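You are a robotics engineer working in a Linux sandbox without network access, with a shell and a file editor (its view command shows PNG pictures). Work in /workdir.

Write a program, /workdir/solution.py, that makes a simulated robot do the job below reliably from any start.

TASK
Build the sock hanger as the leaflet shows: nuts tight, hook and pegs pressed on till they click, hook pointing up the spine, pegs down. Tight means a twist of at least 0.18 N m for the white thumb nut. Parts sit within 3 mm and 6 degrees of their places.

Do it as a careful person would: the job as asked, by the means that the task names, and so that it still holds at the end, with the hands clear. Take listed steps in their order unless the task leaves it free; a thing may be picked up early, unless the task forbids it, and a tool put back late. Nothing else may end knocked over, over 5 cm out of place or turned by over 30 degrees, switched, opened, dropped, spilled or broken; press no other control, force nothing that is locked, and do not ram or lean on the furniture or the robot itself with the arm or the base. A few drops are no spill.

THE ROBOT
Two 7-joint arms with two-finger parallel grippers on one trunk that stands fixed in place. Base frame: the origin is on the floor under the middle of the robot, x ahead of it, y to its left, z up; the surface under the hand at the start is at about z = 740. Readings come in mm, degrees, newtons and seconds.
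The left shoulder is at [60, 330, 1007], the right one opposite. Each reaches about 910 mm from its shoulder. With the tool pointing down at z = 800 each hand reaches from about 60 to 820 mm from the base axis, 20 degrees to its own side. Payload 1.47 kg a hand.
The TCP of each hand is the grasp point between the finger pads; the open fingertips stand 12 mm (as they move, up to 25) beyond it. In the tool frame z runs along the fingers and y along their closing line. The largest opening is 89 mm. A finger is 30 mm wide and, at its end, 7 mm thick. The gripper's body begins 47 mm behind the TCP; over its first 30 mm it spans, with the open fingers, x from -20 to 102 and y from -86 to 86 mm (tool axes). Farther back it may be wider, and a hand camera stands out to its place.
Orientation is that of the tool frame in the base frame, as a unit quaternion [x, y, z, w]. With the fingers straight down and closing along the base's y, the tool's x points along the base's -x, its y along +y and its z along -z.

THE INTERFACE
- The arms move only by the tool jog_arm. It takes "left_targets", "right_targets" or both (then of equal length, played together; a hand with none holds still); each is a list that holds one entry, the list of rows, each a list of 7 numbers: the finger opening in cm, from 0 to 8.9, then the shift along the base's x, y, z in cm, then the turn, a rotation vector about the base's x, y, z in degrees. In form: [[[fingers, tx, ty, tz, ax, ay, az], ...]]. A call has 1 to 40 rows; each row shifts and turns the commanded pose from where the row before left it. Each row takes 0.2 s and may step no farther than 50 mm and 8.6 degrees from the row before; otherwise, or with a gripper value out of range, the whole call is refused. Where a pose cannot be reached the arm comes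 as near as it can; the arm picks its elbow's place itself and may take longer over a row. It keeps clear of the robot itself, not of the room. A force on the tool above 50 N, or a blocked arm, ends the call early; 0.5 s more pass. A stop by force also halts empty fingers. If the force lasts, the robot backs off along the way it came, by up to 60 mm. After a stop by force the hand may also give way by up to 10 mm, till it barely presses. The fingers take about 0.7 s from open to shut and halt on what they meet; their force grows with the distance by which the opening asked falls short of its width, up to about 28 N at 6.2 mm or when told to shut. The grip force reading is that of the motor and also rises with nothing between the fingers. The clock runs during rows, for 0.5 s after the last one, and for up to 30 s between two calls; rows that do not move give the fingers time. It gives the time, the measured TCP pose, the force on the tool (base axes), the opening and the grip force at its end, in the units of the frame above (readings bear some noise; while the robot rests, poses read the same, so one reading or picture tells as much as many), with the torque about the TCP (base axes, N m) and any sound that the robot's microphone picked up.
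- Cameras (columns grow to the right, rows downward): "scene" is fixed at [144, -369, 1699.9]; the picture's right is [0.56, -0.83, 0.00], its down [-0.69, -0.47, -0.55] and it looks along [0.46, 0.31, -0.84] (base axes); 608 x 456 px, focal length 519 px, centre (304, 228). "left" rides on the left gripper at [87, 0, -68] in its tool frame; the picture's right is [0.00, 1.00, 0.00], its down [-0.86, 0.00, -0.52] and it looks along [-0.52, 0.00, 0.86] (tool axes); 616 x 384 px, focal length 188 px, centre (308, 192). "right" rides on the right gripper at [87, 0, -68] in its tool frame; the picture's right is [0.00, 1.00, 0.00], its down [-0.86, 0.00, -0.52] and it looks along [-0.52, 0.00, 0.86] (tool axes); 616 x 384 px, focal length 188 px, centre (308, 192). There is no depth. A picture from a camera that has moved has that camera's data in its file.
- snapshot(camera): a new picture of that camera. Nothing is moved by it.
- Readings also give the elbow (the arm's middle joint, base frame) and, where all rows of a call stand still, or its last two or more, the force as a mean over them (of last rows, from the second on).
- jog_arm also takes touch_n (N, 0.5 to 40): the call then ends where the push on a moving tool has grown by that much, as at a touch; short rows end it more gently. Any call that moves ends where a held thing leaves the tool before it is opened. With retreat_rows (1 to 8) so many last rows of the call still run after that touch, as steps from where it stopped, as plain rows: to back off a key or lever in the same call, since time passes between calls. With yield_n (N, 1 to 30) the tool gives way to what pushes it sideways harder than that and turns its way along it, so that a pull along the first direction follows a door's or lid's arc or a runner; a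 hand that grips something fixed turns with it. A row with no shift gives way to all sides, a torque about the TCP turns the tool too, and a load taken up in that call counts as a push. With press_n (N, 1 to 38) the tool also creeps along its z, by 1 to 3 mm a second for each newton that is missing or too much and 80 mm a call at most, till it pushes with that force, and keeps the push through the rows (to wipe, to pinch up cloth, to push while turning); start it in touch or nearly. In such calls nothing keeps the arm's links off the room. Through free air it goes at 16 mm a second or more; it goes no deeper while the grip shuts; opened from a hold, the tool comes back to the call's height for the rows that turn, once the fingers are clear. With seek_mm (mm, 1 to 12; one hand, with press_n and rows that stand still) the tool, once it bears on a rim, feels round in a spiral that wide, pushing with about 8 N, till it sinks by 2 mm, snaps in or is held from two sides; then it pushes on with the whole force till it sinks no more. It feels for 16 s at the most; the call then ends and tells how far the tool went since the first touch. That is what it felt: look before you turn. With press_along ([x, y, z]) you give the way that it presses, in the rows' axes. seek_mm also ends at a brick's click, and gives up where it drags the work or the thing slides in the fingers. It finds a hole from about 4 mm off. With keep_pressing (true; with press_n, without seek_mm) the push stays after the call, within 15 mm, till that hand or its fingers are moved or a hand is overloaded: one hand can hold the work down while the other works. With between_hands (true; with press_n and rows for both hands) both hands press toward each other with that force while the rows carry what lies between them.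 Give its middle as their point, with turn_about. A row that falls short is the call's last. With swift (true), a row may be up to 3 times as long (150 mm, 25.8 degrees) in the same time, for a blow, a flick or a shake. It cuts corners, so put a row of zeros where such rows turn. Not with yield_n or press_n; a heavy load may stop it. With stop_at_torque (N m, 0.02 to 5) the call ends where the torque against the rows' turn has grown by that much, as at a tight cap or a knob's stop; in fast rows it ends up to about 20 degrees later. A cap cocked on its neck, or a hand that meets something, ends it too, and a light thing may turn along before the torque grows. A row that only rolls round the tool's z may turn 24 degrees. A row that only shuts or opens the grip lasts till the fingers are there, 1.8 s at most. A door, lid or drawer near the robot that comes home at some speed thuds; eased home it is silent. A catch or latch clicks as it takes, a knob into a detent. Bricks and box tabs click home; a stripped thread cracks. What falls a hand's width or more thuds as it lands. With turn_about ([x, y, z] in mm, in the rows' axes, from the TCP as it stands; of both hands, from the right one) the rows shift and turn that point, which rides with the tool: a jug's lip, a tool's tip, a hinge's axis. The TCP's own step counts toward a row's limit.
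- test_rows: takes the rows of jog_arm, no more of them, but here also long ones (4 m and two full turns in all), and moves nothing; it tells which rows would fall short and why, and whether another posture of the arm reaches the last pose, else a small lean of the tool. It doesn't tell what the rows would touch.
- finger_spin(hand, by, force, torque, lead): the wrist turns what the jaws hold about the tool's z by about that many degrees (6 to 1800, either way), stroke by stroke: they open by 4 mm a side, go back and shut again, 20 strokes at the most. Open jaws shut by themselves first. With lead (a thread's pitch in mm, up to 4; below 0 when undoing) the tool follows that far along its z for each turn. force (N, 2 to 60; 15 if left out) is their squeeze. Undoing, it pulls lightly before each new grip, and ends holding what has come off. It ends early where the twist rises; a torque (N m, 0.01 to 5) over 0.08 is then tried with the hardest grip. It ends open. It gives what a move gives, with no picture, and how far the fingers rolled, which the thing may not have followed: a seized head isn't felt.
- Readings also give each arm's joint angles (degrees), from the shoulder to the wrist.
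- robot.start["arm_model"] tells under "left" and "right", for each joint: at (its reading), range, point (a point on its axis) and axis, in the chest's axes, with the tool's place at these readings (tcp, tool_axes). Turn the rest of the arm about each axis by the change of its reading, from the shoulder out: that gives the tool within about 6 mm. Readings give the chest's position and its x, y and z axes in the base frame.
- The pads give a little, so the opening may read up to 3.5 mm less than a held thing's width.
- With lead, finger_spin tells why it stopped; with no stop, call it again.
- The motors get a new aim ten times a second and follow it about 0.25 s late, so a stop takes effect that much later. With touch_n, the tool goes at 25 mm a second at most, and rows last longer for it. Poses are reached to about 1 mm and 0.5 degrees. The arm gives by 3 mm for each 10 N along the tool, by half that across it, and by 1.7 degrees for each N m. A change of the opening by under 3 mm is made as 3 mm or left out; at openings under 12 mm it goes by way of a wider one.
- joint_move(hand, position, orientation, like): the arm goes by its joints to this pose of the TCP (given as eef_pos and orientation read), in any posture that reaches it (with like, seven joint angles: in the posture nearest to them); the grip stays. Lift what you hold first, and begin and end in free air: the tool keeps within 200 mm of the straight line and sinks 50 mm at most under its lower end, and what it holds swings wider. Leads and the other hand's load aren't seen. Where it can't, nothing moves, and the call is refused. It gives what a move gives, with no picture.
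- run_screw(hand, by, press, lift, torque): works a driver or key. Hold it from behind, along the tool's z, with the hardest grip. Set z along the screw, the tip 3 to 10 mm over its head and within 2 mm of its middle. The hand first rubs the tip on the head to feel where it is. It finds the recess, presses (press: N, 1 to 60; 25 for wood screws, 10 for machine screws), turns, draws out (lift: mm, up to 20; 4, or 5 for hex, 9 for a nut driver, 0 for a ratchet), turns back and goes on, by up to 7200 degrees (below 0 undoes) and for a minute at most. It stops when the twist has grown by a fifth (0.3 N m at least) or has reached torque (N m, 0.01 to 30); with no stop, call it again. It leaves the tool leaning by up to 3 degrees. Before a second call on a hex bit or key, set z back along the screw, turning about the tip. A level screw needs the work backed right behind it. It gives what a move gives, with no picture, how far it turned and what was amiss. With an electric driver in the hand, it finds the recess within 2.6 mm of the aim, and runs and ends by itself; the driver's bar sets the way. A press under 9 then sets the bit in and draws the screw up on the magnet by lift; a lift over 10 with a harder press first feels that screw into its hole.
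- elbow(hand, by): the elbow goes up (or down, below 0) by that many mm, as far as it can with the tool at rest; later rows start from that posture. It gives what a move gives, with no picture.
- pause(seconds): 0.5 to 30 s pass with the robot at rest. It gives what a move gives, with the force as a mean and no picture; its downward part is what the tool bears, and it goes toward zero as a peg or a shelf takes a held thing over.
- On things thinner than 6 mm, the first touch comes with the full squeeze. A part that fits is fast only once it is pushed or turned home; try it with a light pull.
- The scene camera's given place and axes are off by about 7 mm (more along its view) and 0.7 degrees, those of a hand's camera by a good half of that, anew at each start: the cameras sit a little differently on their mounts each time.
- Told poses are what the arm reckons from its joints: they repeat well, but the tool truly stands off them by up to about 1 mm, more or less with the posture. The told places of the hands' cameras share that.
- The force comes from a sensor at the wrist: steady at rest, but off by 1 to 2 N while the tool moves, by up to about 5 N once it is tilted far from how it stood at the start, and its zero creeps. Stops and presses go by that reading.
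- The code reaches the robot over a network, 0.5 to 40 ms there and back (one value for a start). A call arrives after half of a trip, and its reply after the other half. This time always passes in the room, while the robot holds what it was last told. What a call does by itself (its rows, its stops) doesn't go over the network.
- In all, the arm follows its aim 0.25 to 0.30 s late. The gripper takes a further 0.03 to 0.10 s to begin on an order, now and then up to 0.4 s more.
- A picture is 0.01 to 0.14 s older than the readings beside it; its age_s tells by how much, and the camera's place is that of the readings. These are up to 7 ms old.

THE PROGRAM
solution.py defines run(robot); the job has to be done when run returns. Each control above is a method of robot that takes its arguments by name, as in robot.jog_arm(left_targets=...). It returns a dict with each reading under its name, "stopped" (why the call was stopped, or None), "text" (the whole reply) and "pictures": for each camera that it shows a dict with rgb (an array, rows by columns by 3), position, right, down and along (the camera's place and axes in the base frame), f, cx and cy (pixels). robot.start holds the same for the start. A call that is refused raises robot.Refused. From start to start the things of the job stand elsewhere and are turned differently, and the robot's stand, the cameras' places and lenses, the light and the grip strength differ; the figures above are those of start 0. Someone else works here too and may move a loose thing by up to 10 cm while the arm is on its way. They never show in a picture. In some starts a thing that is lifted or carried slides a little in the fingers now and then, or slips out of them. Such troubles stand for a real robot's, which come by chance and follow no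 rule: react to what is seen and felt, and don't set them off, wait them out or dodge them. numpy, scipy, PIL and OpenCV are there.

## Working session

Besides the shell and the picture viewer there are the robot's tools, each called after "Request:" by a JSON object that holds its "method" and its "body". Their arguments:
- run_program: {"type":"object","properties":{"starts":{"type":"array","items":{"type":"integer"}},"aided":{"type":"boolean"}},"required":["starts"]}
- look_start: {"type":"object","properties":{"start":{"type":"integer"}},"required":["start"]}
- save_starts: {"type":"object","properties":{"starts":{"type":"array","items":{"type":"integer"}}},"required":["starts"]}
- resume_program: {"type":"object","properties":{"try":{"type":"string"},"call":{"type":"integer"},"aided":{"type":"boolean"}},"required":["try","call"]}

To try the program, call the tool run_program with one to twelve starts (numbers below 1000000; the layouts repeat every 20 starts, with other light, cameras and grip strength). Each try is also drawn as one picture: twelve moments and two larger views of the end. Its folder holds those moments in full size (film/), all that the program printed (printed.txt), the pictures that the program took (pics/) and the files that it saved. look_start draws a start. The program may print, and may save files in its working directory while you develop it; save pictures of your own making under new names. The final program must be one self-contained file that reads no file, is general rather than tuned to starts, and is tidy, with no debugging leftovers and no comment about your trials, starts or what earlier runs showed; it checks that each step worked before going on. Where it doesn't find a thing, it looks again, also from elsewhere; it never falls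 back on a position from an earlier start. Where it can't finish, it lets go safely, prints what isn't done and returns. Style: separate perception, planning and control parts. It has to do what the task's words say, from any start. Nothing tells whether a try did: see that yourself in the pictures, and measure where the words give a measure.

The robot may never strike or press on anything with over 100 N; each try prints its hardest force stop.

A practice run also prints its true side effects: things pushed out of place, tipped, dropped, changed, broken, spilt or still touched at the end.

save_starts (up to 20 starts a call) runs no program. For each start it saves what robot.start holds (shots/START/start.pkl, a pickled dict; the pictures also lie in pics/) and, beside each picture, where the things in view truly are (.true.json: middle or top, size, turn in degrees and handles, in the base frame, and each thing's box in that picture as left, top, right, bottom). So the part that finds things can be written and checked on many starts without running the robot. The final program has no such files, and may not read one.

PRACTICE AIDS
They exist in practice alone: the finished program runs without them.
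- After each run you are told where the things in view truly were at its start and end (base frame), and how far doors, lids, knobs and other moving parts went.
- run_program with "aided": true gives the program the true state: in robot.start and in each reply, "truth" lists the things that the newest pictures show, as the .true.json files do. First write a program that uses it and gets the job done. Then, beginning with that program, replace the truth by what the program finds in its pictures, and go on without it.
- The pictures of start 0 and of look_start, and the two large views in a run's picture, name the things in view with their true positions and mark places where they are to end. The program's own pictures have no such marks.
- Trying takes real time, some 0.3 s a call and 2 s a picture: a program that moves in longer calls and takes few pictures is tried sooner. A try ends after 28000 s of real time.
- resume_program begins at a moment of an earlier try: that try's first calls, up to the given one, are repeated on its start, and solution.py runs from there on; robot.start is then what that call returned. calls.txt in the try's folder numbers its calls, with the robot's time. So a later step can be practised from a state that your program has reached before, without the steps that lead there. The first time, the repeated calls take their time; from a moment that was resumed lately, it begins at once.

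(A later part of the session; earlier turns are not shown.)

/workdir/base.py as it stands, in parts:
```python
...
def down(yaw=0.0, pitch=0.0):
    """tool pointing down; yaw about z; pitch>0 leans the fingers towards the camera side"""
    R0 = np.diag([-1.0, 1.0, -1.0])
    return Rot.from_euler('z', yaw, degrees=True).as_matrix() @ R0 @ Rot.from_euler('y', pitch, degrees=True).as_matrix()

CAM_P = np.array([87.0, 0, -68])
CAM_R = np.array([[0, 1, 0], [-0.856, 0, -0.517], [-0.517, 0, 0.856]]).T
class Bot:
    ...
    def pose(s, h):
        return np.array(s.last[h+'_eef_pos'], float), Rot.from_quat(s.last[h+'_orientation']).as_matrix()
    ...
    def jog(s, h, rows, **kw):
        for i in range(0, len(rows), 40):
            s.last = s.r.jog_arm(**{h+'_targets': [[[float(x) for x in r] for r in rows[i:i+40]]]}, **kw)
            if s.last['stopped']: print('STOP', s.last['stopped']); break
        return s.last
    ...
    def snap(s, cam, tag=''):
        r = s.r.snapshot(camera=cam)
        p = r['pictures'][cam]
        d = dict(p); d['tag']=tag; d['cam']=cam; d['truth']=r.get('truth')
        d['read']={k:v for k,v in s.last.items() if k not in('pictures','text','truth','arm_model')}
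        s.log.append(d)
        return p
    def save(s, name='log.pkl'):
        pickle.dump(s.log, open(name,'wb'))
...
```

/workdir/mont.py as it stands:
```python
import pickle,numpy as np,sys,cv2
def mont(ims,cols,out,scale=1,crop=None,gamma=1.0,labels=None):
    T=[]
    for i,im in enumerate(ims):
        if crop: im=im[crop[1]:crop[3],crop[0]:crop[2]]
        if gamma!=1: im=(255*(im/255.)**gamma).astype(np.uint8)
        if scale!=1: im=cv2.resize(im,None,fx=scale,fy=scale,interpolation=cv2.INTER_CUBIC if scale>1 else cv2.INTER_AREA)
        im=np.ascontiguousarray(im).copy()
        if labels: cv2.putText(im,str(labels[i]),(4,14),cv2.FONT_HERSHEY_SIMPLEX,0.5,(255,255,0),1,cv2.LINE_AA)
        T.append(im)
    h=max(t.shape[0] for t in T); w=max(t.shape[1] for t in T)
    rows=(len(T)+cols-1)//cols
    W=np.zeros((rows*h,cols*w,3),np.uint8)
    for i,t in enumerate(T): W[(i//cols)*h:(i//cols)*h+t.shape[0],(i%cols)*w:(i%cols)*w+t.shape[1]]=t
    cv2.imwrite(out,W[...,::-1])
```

```bash
cd /workdir; cat >> base.py <<'EOF'

SH = {'left': np.array([60, 330.]), 'right': np.array([60, -330.])}
def heading(h, p):
    d = np.asarray(p)[:2] - SH[h]; return np.degrees(np.arctan2(d[1], d[0]))
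def yaw_of(R):
    return np.degrees(np.arctan2(-R[0,1], R[1,1]))
def _goy(s, h, p, yaw, pitch=0.0, grip=None, step=45, **kw):
    """go with the roll unwound so that joint 7 stays in range"""
    p0, R0 = s.pose(h)
    sg = 1 if h=='left' else -1
    j7 = s.last[h+'_joint angles'][6]
    y0 = yaw_of(R0)
    dh = heading(h,p) - heading(h,p0)
    dy = (yaw - y0 + 180) % 360 - 180
    dy = min((dy-360, dy, dy+360), key=lambda d: abs(j7 + sg*(d - dh)))
    if grip is not None: s.grip[h] = grip
    R1 = down(yaw, pitch)
    T0 = down(y0).T @ R0; T1 = down(yaw).T @ R1
    dT = Rot.from_matrix(T0.T @ T1).as_rotvec()
    d = np.asarray(p,float)-p0
    n = int(max(1, np.ceil(np.linalg.norm(d)/step), np.ceil(np.hypot(dy, np.degrees(np.linalg.norm(dT)))/8)))
    rows=[]; Rp=R0
    for i in range(1,n+1):
        Ri = down(y0+dy*i/n) @ T0 @ Rot.from_rotvec(dT*i/n).as_matrix()
        rows.append([min(s.grip[h],89)/10, *(d/n/10), *Rot.from_matrix(Ri@Rp.T).as_rotvec(degrees=True)]); Rp=Ri
    r = s.jog(h, rows, **kw)
    p1, R2 = s.pose(h)
    e = np.linalg.norm(p1-p); a = np.degrees(Rot.from_matrix(R2 @ R1.T).magnitude())
    if (e > 2 or a > 1) and not kw: print('go err', h, np.round(p), yaw, np.round(p1-p,1), round(a,1), r[h+'_joint angles'])
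    return r
Bot.goy = _goy
def _view(s, h, target, dist, yaw, pitch, off=0, **kw):
    """camera dist from target; target appears off degrees above the picture's middle"""
    R = down(yaw, pitch)
    ax = R @ CAM_R @ np.array([0, -np.sin(np.radians(off)), np.cos(np.radians(off))])
    p = np.asarray(target,float) - ax*dist - R @ CAM_P
    return s.goy(h, p, yaw, pitch, **kw)
Bot.view = _view
EOF
python3 - <<'EOF'
import sys; sys.path.insert(0,'/workdir')
from base import *
for pitch,off,dist in [(-70,15,130),(-60,15,130),(31,0,130),(0,31,100),(0,20,100),(-20,25,80),(-40,30,70)]:
    R=down(0,pitch); ax=R @ CAM_R @ np.array([0, -np.sin(np.radians(off)), np.cos(np.radians(off))])
    print(pitch,off,'view dir',ax.round(2),'tcp rel',(-ax*dist-R@CAM_P).round(),'cam rel',(-ax*dist).round(), 'z',R[:,2].round(2))
EOF
```

```text
-70 15 view dir [ 1.    0.   -0.07] tcp rel [-36.  -0.  67.] cam rel [-130.   -0.    9.] z [ 0.94  0.   -0.34]
-60 15 view dir [ 0.97  0.   -0.24] tcp rel [-24.  -0.  73.] cam rel [-126.   -0.   31.] z [ 0.87  0.   -0.5 ]
31 0 view dir [ 0.  0. -1.] tcp rel [39. -0. 27.] cam rel [ -0.  -0. 130.] z [-0.52  0.   -0.86]
0 31 view dir [ 0.  0. -1.] tcp rel [87. -0. 32.] cam rel [ -0.  -0. 100.] z [ 0.  0. -1.]
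0 20 view dir [ 0.19  0.   -0.98] tcp rel [68. -0. 30.] cam rel [-19.  -0.  98.] z [ 0.  0. -1.]
-20 25 view dir [ 0.44  0.   -0.9 ] tcp rel [70. -0. 38.] cam rel [-35.  -0.  72.] z [ 0.34  0.   -0.94]
-40 30 view dir [ 0.66  0.   -0.75] tcp rel [64. -0. 57.] cam rel [-46.  -0.  53.] z [ 0.64  0.   -0.77]
```

```bash
cd /workdir; cat base.py > solution.py; cat >> solution.py <<'EOF'

def run(robot):
    b = Bot(robot)
    r = b.goy('right', [350,-450,1050], 0)
    BR=np.array([831,-51,743.]); BL=np.array([871,362,743.]); UP=np.array([148,-13,261.])
    b.goy('left',[650,250,1000],0,-40)
    for v,us in ((0.66,(0.87,0.62,0.38,0.13)),(0.24,(0.13,0.38,0.62,0.87))):
        for u in us:
            t=BR+(BL-BR)*u+UP*v
            b.view('left',t,115,-5,-60,off=25)
            b.snap('left','leaflet')
    b.goy('left',[650,250,1000],0,-40)
    b.goy('left',[550,150,950],30,0)
    T=(('spine',[680,2,755]),('hook',[490,125,755]),('nut',[537,191,755]),('bar',[653,326,755]),('peg',[524,-125,755]))
    for name,t in T:
        h=heading('left',t)
        for yaw,pitch,off,dist in ((h+20,0,31,125),(h+90,0,31,125),(h+180,0,31,125),(h+270,0,31,125),(h+340,0,31,125),(h+340,-30,25,90),(h+70,-30,25,90),(h+20,-45,25,80)):
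            b.view('left',t,dist,yaw,pitch,off)
            b.snap('left',name)
        b.goy('left', b.pose('left')[0]+[0,0,50], h+30)
    b.save()
EOF
```

```text
(no output)
```

Request:
{"method": "run_program", "body": {"starts": [0], "aided": true}}

```text
start 0: the program ran to its end; ended at 128 s after 105 calls; force stops 0; side effects: none; picture: runs/003_start0/film.png
truly, at the start (base frame, mm): white hanger spine middle [680.0, 2.0, 763.0], turned -13.0 degrees; short teal bar middle [693.0, 455.0, 756.0], turned 148.0 degrees; long teal bar middle [653.0, 326.0, 757.0], turned -2.0 degrees; white thumb nut middle [679.0, 144.0, 759.0], turned 124.0 degrees; pink hanger peg middle [767.0, -69.0, 756.0], turned 58.0 degrees; pink hanger peg middle [627.0, -310.0, 756.0], turned 63.0 degrees; pink hanger peg middle [623.0, -400.0, 746.0], turned 80.0 degrees; pink hanger peg middle [734.0, -345.0, 746.0], turned 106.0 degrees; white thumb nut middle [537.0, 191.0, 759.0], turned -104.0 degrees; pink hanger peg middle [639.0, -121.0, 756.0], turned 84.0 degrees; pink hanger peg middle [743.0, -279.0, 756.0], turned -84.0 degrees; pink hanger peg middle [450.0, -156.0, 746.0], turned 8.0 degrees; pink hanger peg middle [545.0, -303.0, 756.0], turned -30.0 degrees; pink hanger peg middle [524.0, -125.0, 756.0], turned -34.0 degrees; pink hanger peg middle [523.0, -218.0, 756.0], turned -54.0 degrees; white hanger hook middle [490.0, 125.0, 758.0], turned -79.0 degrees
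truly, at the end (base frame, mm): white hanger spine middle [680.0, 2.0, 763.0], turned -13.0 degrees; short teal bar middle [693.0, 455.0, 756.0], turned 148.0 degrees; long teal bar middle [653.0, 326.0, 757.0], turned -2.0 degrees; white thumb nut middle [679.0, 144.0, 759.0], turned 124.0 degrees; pink hanger peg middle [767.0, -69.0, 756.0], turned 58.0 degrees; pink hanger peg middle [627.0, -310.0, 756.0], turned 63.0 degrees; pink hanger peg middle [623.0, -400.0, 746.0], turned 80.0 degrees; pink hanger peg middle [734.0, -345.0, 746.0], turned 106.0 degrees; white thumb nut middle [537.0, 191.0, 759.0], turned -104.0 degrees; pink hanger peg middle [639.0, -121.0, 756.0], turned 84.0 degrees; pink hanger peg middle [743.0, -279.0, 756.0], turned -84.0 degrees; pink hanger peg middle [450.0, -156.0, 746.0], turned 8.0 degrees; pink hanger peg middle [545.0, -303.0, 756.0], turned -30.0 degrees; pink hanger peg middle [524.0, -125.0, 756.0], turned -34.0 degrees; pink hanger peg middle [523.0, -218.0, 756.0], turned -54.0 degrees; white hanger hook middle [490.0, 125.0, 758.0], turned -79.0 degrees
[ 11.5 171.   -0.4] 0.1 [12.3, 76.3, -6.4, 20.7, -4.5, 23.5, -167.6]
go err left [869.  -0. 894.] -5 [0.9 1.3 1.4] 0.1 [37.7, 71.7, -32.9, 51.2, -5.0, 6.4, -137.9]
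go err left [879. 103. 894.] -5 [-1.3 -2.1 -1.6] 0.1 [29.5, 63.0, -25.2, 66.8, -10.7, -5.2, -143.8]
go err left [766. -10. 812.] -7.880284438052758 [-52.6  39.2  33.7] 9.3 [22.1, 74.5, 15.4, 19.4, -14.6, 86.7, -151.5]
go err left [639. -75. 812.] 242.11971556194723 [-1.3  0.5 -1.6] 0.4 [45.9, 63.6, -25.1, 48.0, 23.2, 72.4, 88.6]
go err left [738. -62. 812.] 312.11971556194726 [-77.1  -8.9  -0.4] 53.6 [38.5, 75.5, -23.2, 24.1, 22.7, 82.2, 107.8]
go err left [722.  40. 812.] 42.119715561947245 [ -4.2 -60.8  -0.2] 145.8 [19.4, 77.8, 0.0, 23.5, 30.4, 77.3, 89.2]
go err left [727.  -4. 819.] -7.880284438052758 [-10.2 -16.6  -7.3] 97.1 [19.3, 79.1, 0.1, 21.2, 30.3, 78.3, 89.3]
go err left [717. -21. 861.] 2.119715561947242 [ -0.7   0.9 -49.9] 109.1 [19.3, 79.4, -0.1, 20.7, 30.4, 78.8, 89.3]
go err left [576. 117. 812.] -5.489200556286722 [ 139.  -136.9   -0.5] 102.5 [19.2, 78.4, 0.2, 22.4, 30.2, 78.3, 88.6]
go err left [527. 203. 812.] 64.51079944371328 [ 182.8 -218.    -0.7] 173.3 [18.9, 78.1, 0.2, 22.6, 29.6, 80.0, 85.0]
go err left [530. 164. 812.] 44.51079944371328 [-1.8  2.2 -0.5] 0.3 [8.8, 17.2, 19.4, 127.4, -57.7, 41.4, -62.3]
go err left [624. 197. 812.] 3.7536337374812057 [2.2 0.3 1. ] 0.1 [-10.8, 35.0, 28.2, 99.4, -20.4, 50.8, -150.0]
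go err left [561. 274. 812.] 73.75363373748121 [-2.1  0.  -0.1] 0.5 [-9.7, 19.7, 16.8, 120.1, -9.2, 41.5, -93.0]
go err left [673. 379. 812.] 69.61352505529567 [ 18.2 -42.3   0.5] 159.5 [-13.8, 77.2, 28.2, 22.5, -5.9, 103.6, 47.0]
go err left [698. 342. 819.] 19.613525055295664 [-8.3 -5.2 -5.9] 152.1 [-13.5, 77.4, 28.0, 22.0, -6.2, 104.1, 45.7]
go err left [689. 337. 863.] 29.613525055295664 [ -1.4  -0.1 -50.5] 163.6 [-13.4, 77.3, 27.9, 22.1, -6.5, 104.3, 44.8]
go err left [ 603. -161.  812.] -24.438905841972492 [8.190e+01 4.889e+02 3.000e-01] 115.2 [-10.7, 78.8, 24.6, 18.3, -4.9, 106.6, 41.6]
go err left [ 561. -203.  812.] 295.5610941580275 [-9.9  2.2  0.3] 6.2 [46.9, 76.1, 2.0, 21.3, -2.2, 82.3, 156.9]
go err left [ 575. -101.  812.] 25.561094158027508 [-19.4 -52.4  -0.4] 169.5 [29.0, 78.7, 29.7, 22.7, -0.3, 89.5, 73.9]
go err left [ 567. -145.  819.] -24.438905841972492 [-12.4  -7.4  -6.6] 120.6 [29.9, 80.2, 29.6, 19.4, -0.4, 91.2, 73.4]
go err left [ 555. -152.  862.] -14.438905841972492 [ -0.6   0.7 -50. ] 132.3 [29.2, 79.0, 29.6, 21.9, -0.4, 90.4, 73.0]
```

```bash
cd /workdir; python3 -c "
from mont import *
L=pickle.load(open('runs/003_start0/log.pkl','rb'))
ims=[l['rgb'][::-1,::-1] for l in L[:8]]
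ims=ims[:4]+ims[4:][::-1]
mont(ims[:4],2,'v/a.png',scale=2,crop=(88,90,528,384),gamma=0.7)
mont(ims[4:],2,'v/b.png',scale=2,crop=(88,90,528,384),gamma=0.7)
"
```

```text
(no output)
```

View /workdir/v/a.png

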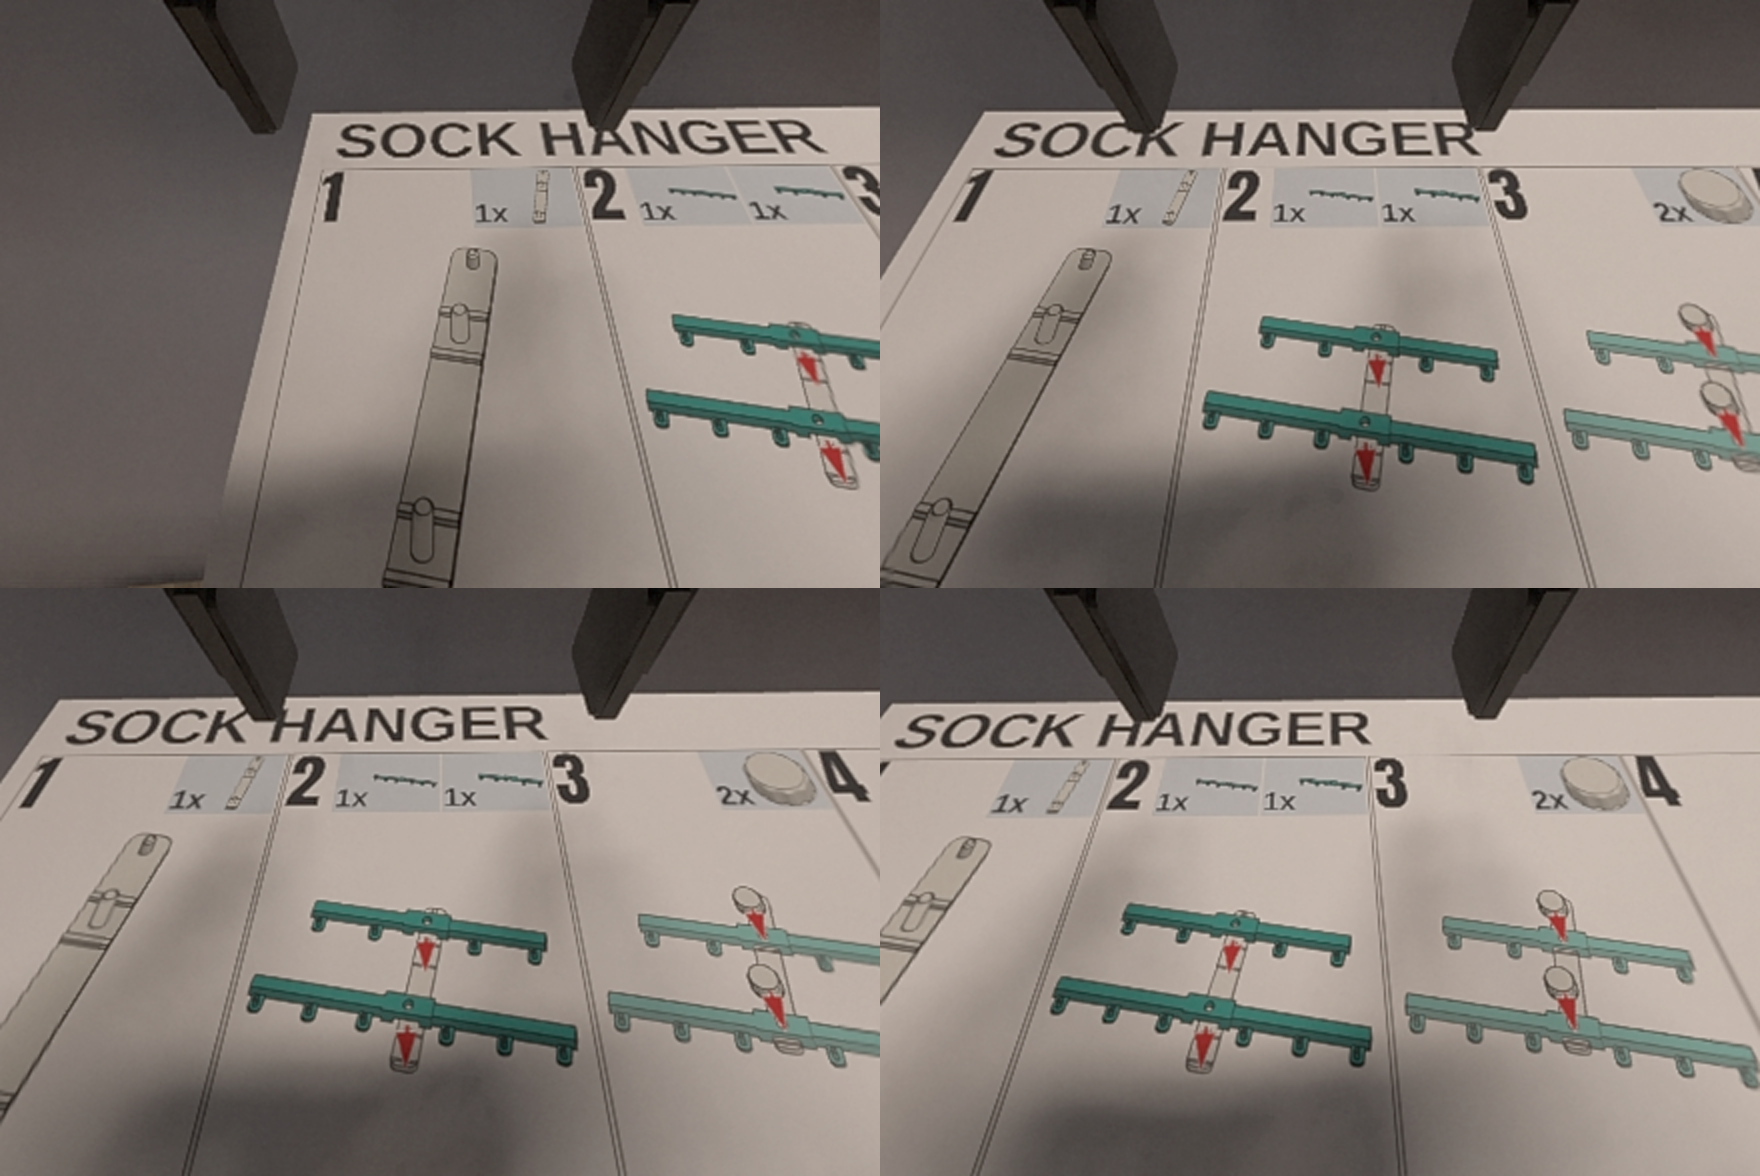

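View /workdir/v/b.png

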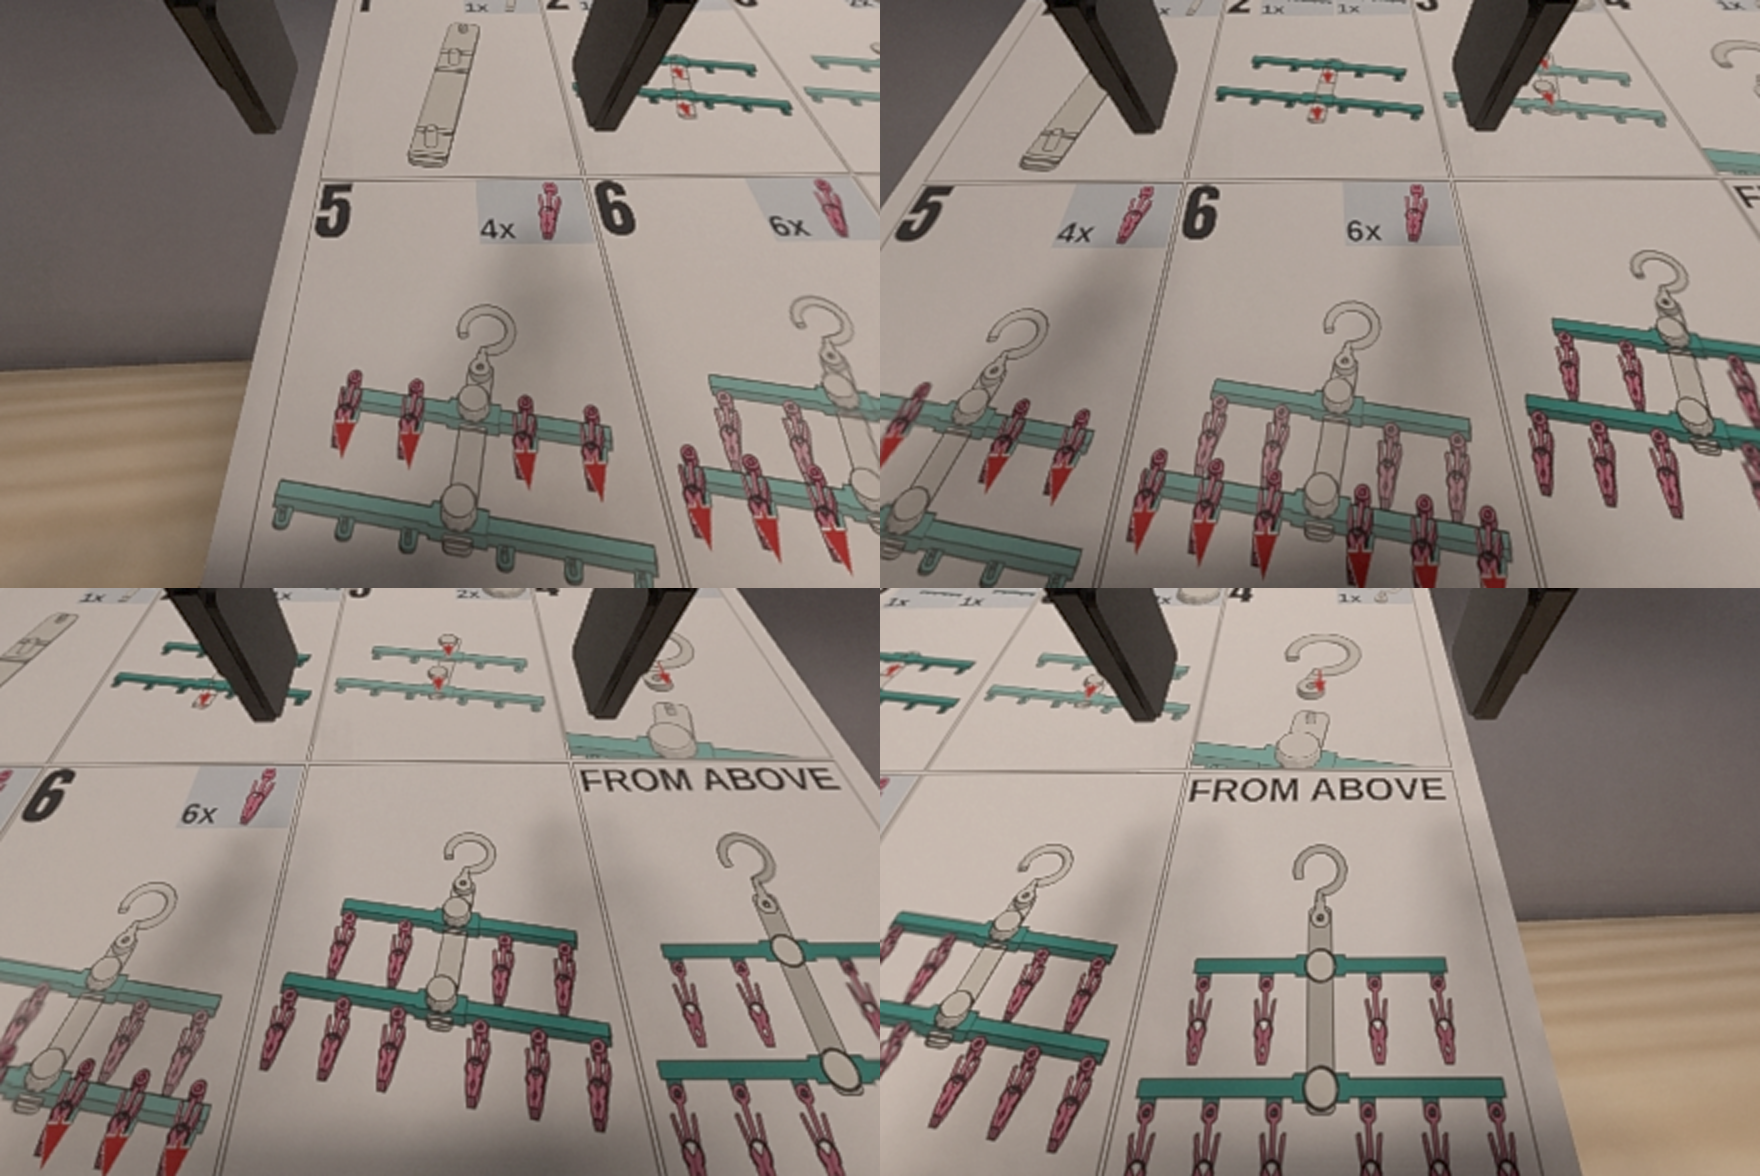

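```bash
cd /workdir; python3 -c "
from mont import *
L=pickle.load(open('runs/003_start0/log.pkl','rb'))
mont([l['rgb'] for l in L[8:]],5,'v/a.png',scale=0.6,gamma=0.7,labels=list(range(8,48)))
"
```

```text
(no output)
```

View /workdir/v/a.png

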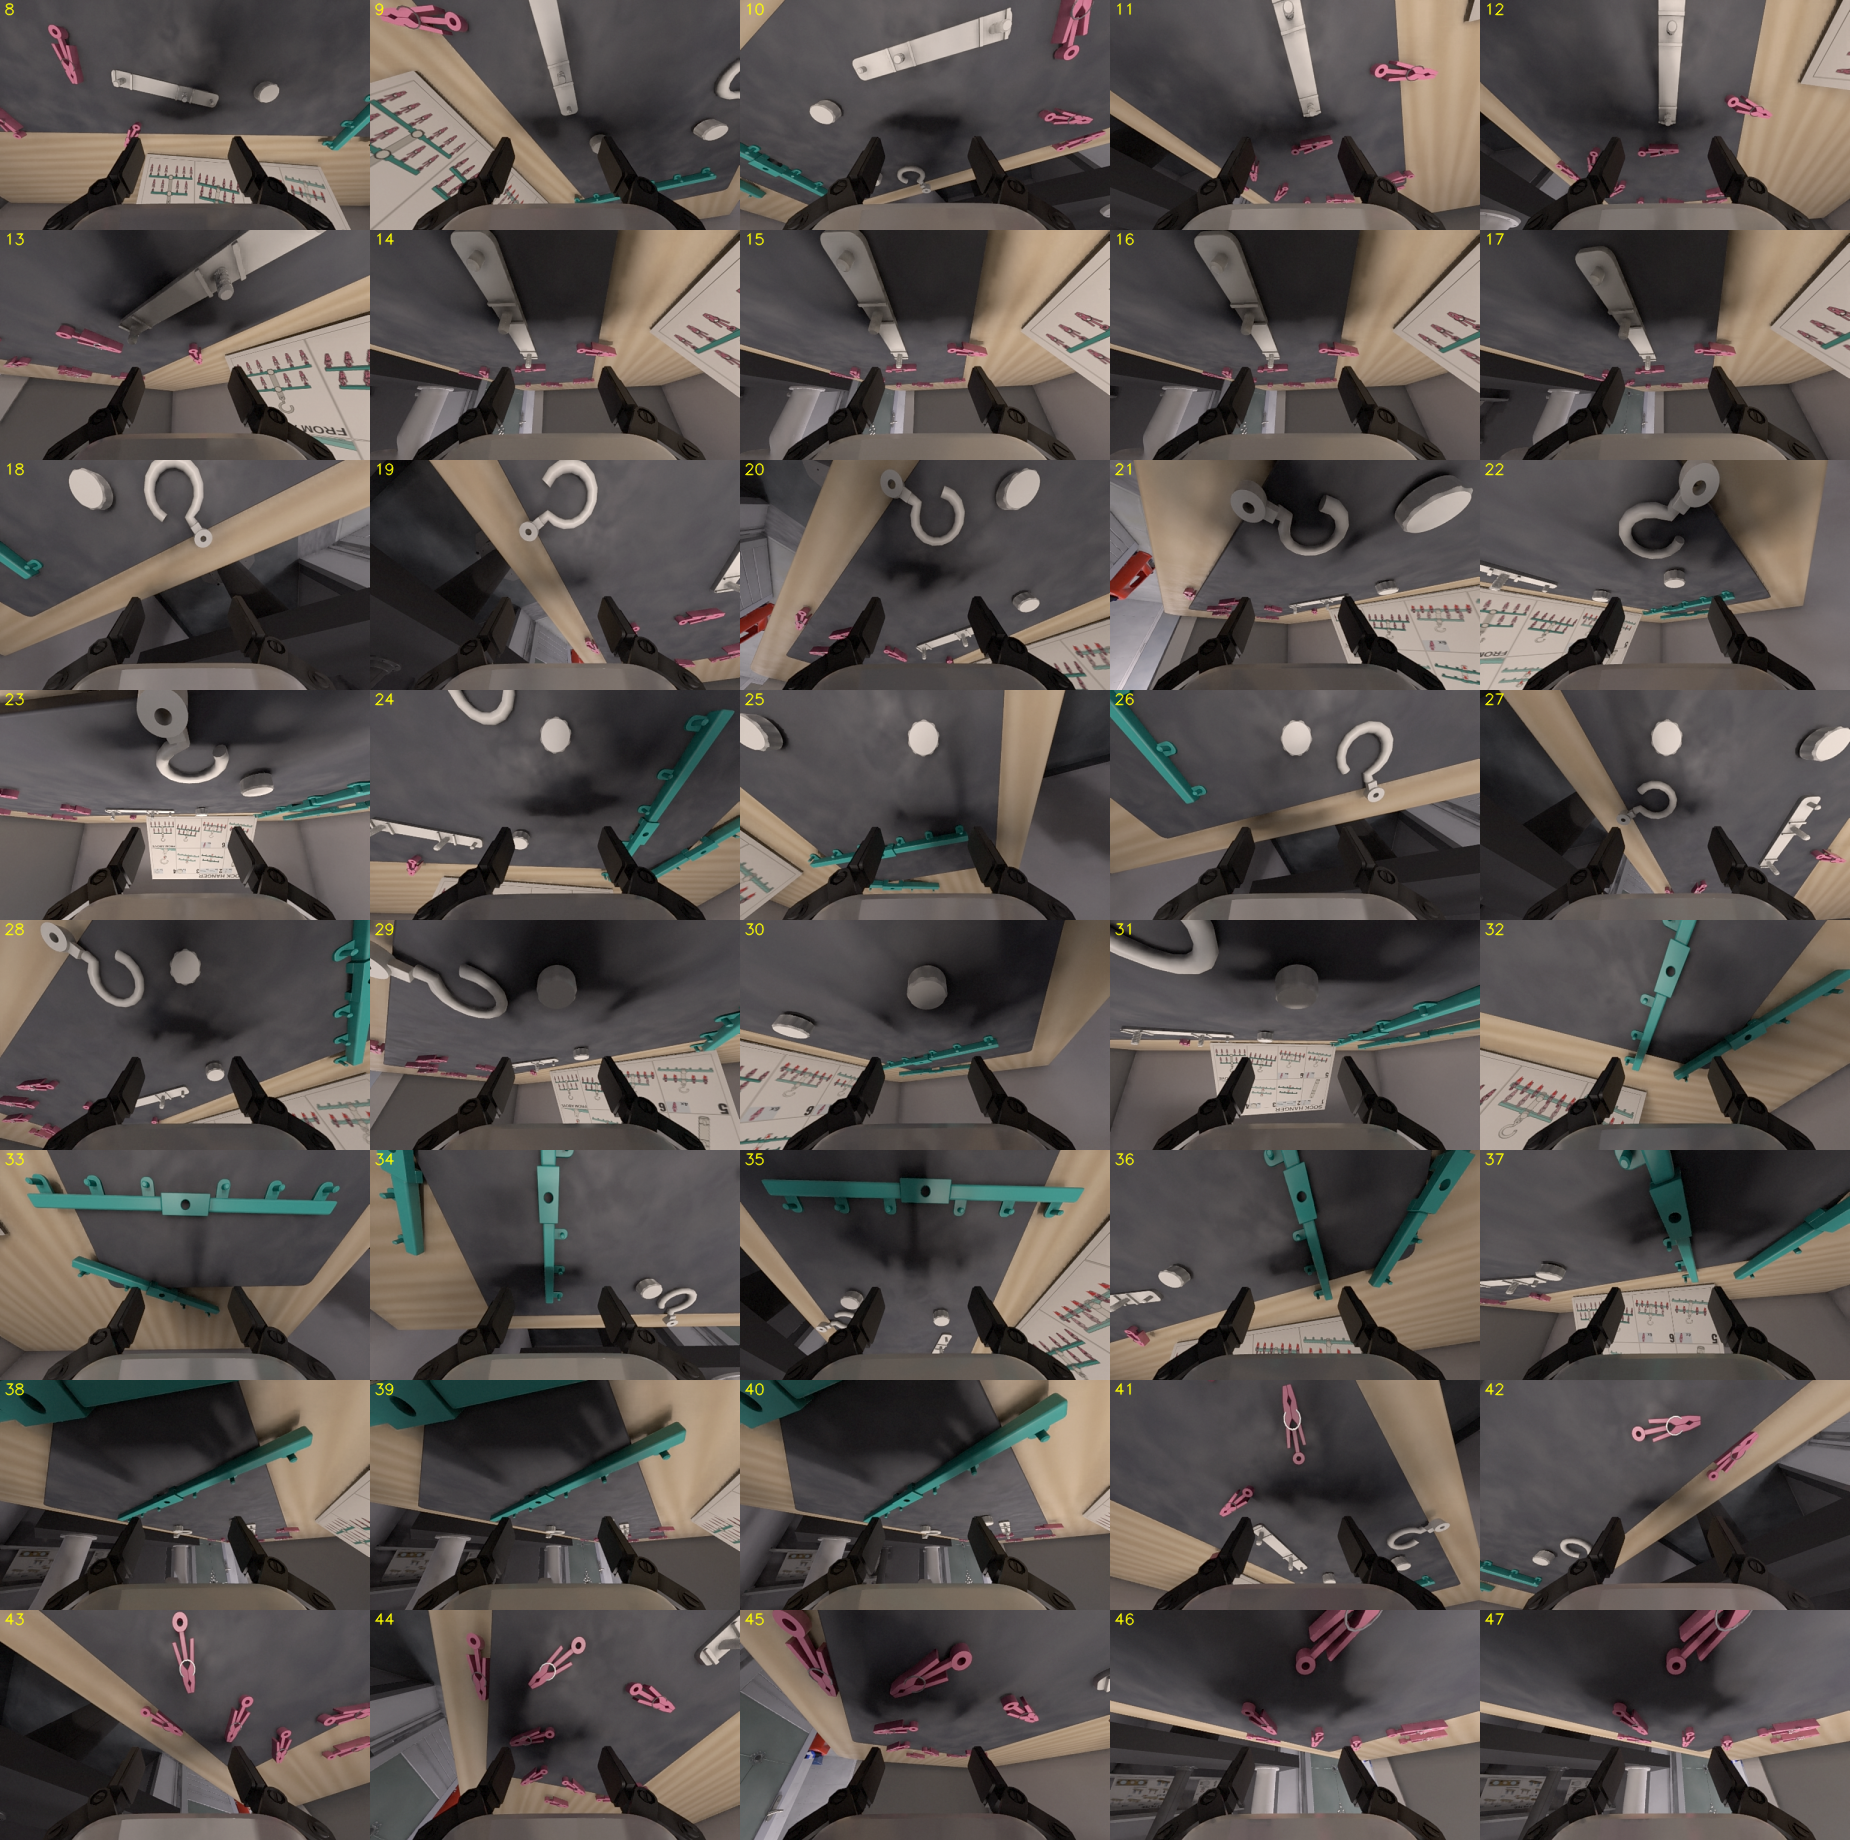

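```bash
cd /workdir; cat > rect.py <<'EOF'
from mont import *
from scipy.spatial.transform import Rotation as Rot
def proj(p,X):
    d=X-p['position']; z=d@p['along']
    return np.stack([p['cx']+p['f']*(d@p['right'])/z, p['cy']+p['f']*(d@p['down'])/z],-1)
def rect(p,c,yaw,z,xr,yr,s=6,grid=10,R=None,off=-0.5):
    xs=np.arange(xr[0],xr[1],1/s); ys=np.arange(yr[1],yr[0],-1/s)
    X,Y=np.meshgrid(xs,ys); 
    if R is None:
        R=Rot.from_euler('z',yaw,degrees=True).as_matrix(); o=np.array([c[0],c[1],z])
    else: o=np.array(c)+R[:,2]*z
    P=np.stack([X,Y,0*X],-1)@R.T+o
    uv=proj(p,P).astype(np.float32)+off
    im=cv2.remap(p['rgb'],uv[...,0],uv[...,1],cv2.INTER_CUBIC)
    im=(255*(im/255.)**0.7).astype(np.uint8)
    if grid:
        ov=im.copy()
        for x in range(int(np.ceil(xr[0]/grid))*grid,int(xr[1])+1,grid):
            u=int(round((x-xr[0])*s)); cv2.line(ov,(u,0),(u,ov.shape[0]),(255,255,0) if x==0 else (0,255,255),1); cv2.putText(im,str(x),(u+1,im.shape[0]-3),0,0.35,(255,255,0),1)
        for y in range(int(np.ceil(yr[0]/grid))*grid,int(yr[1])+1,grid):
            v=int(round((yr[1]-y)*s)); cv2.line(ov,(0,v),(ov.shape[1],v),(255,255,0) if y==0 else (0,255,255),1); cv2.putText(im,str(y),(0,v-1),0,0.35,(255,255,0),1)
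        im=cv2.addWeighted(im,0.75,ov,0.25,0)
    return im
EOF
python3 -c "
from rect import *
L=pickle.load(open('runs/003_start0/log.pkl','rb'))
for i in (8,9,10): print(L[i]['position'], L[i]['read']['left_eef_pos'],L[i]['read']['left_orientation'],L[i]['right'],L[i]['along'])
mont([rect(L[i],[680,2],77,754,(-90,90),(-22,22),10) for i in (10,9,8,11)],1,'v/a.png')
mont([rect(L[i],[524,-125],56,762,(-42,42),(-20,20),10) for i in (41,42,43,44,45,46)],2,'v/b.png')
"
```

```text
[625.9  27.2 913.2] [713.3, 29.3, 845.7] [-0.012, 1.0, -0.002, 0.0] [-0.0248  0.9997 -0.0054] [ 0.5164  0.0082 -0.8564]
[678.8   2.2 879.6] [720.1, 79.3, 812.3] [-0.514, 0.858, 0.001, -0.001] [-0.8824  0.4705  0.0029] [ 0.2408  0.4569 -0.8563]
[680.5   1.3 880.1] [604.4, 42.2, 812.8] [0.971, -0.239, 0.0, 0.0] [-4.631e-01 -8.864e-01  8.000e-04] [-0.459   0.239  -0.8556]
```

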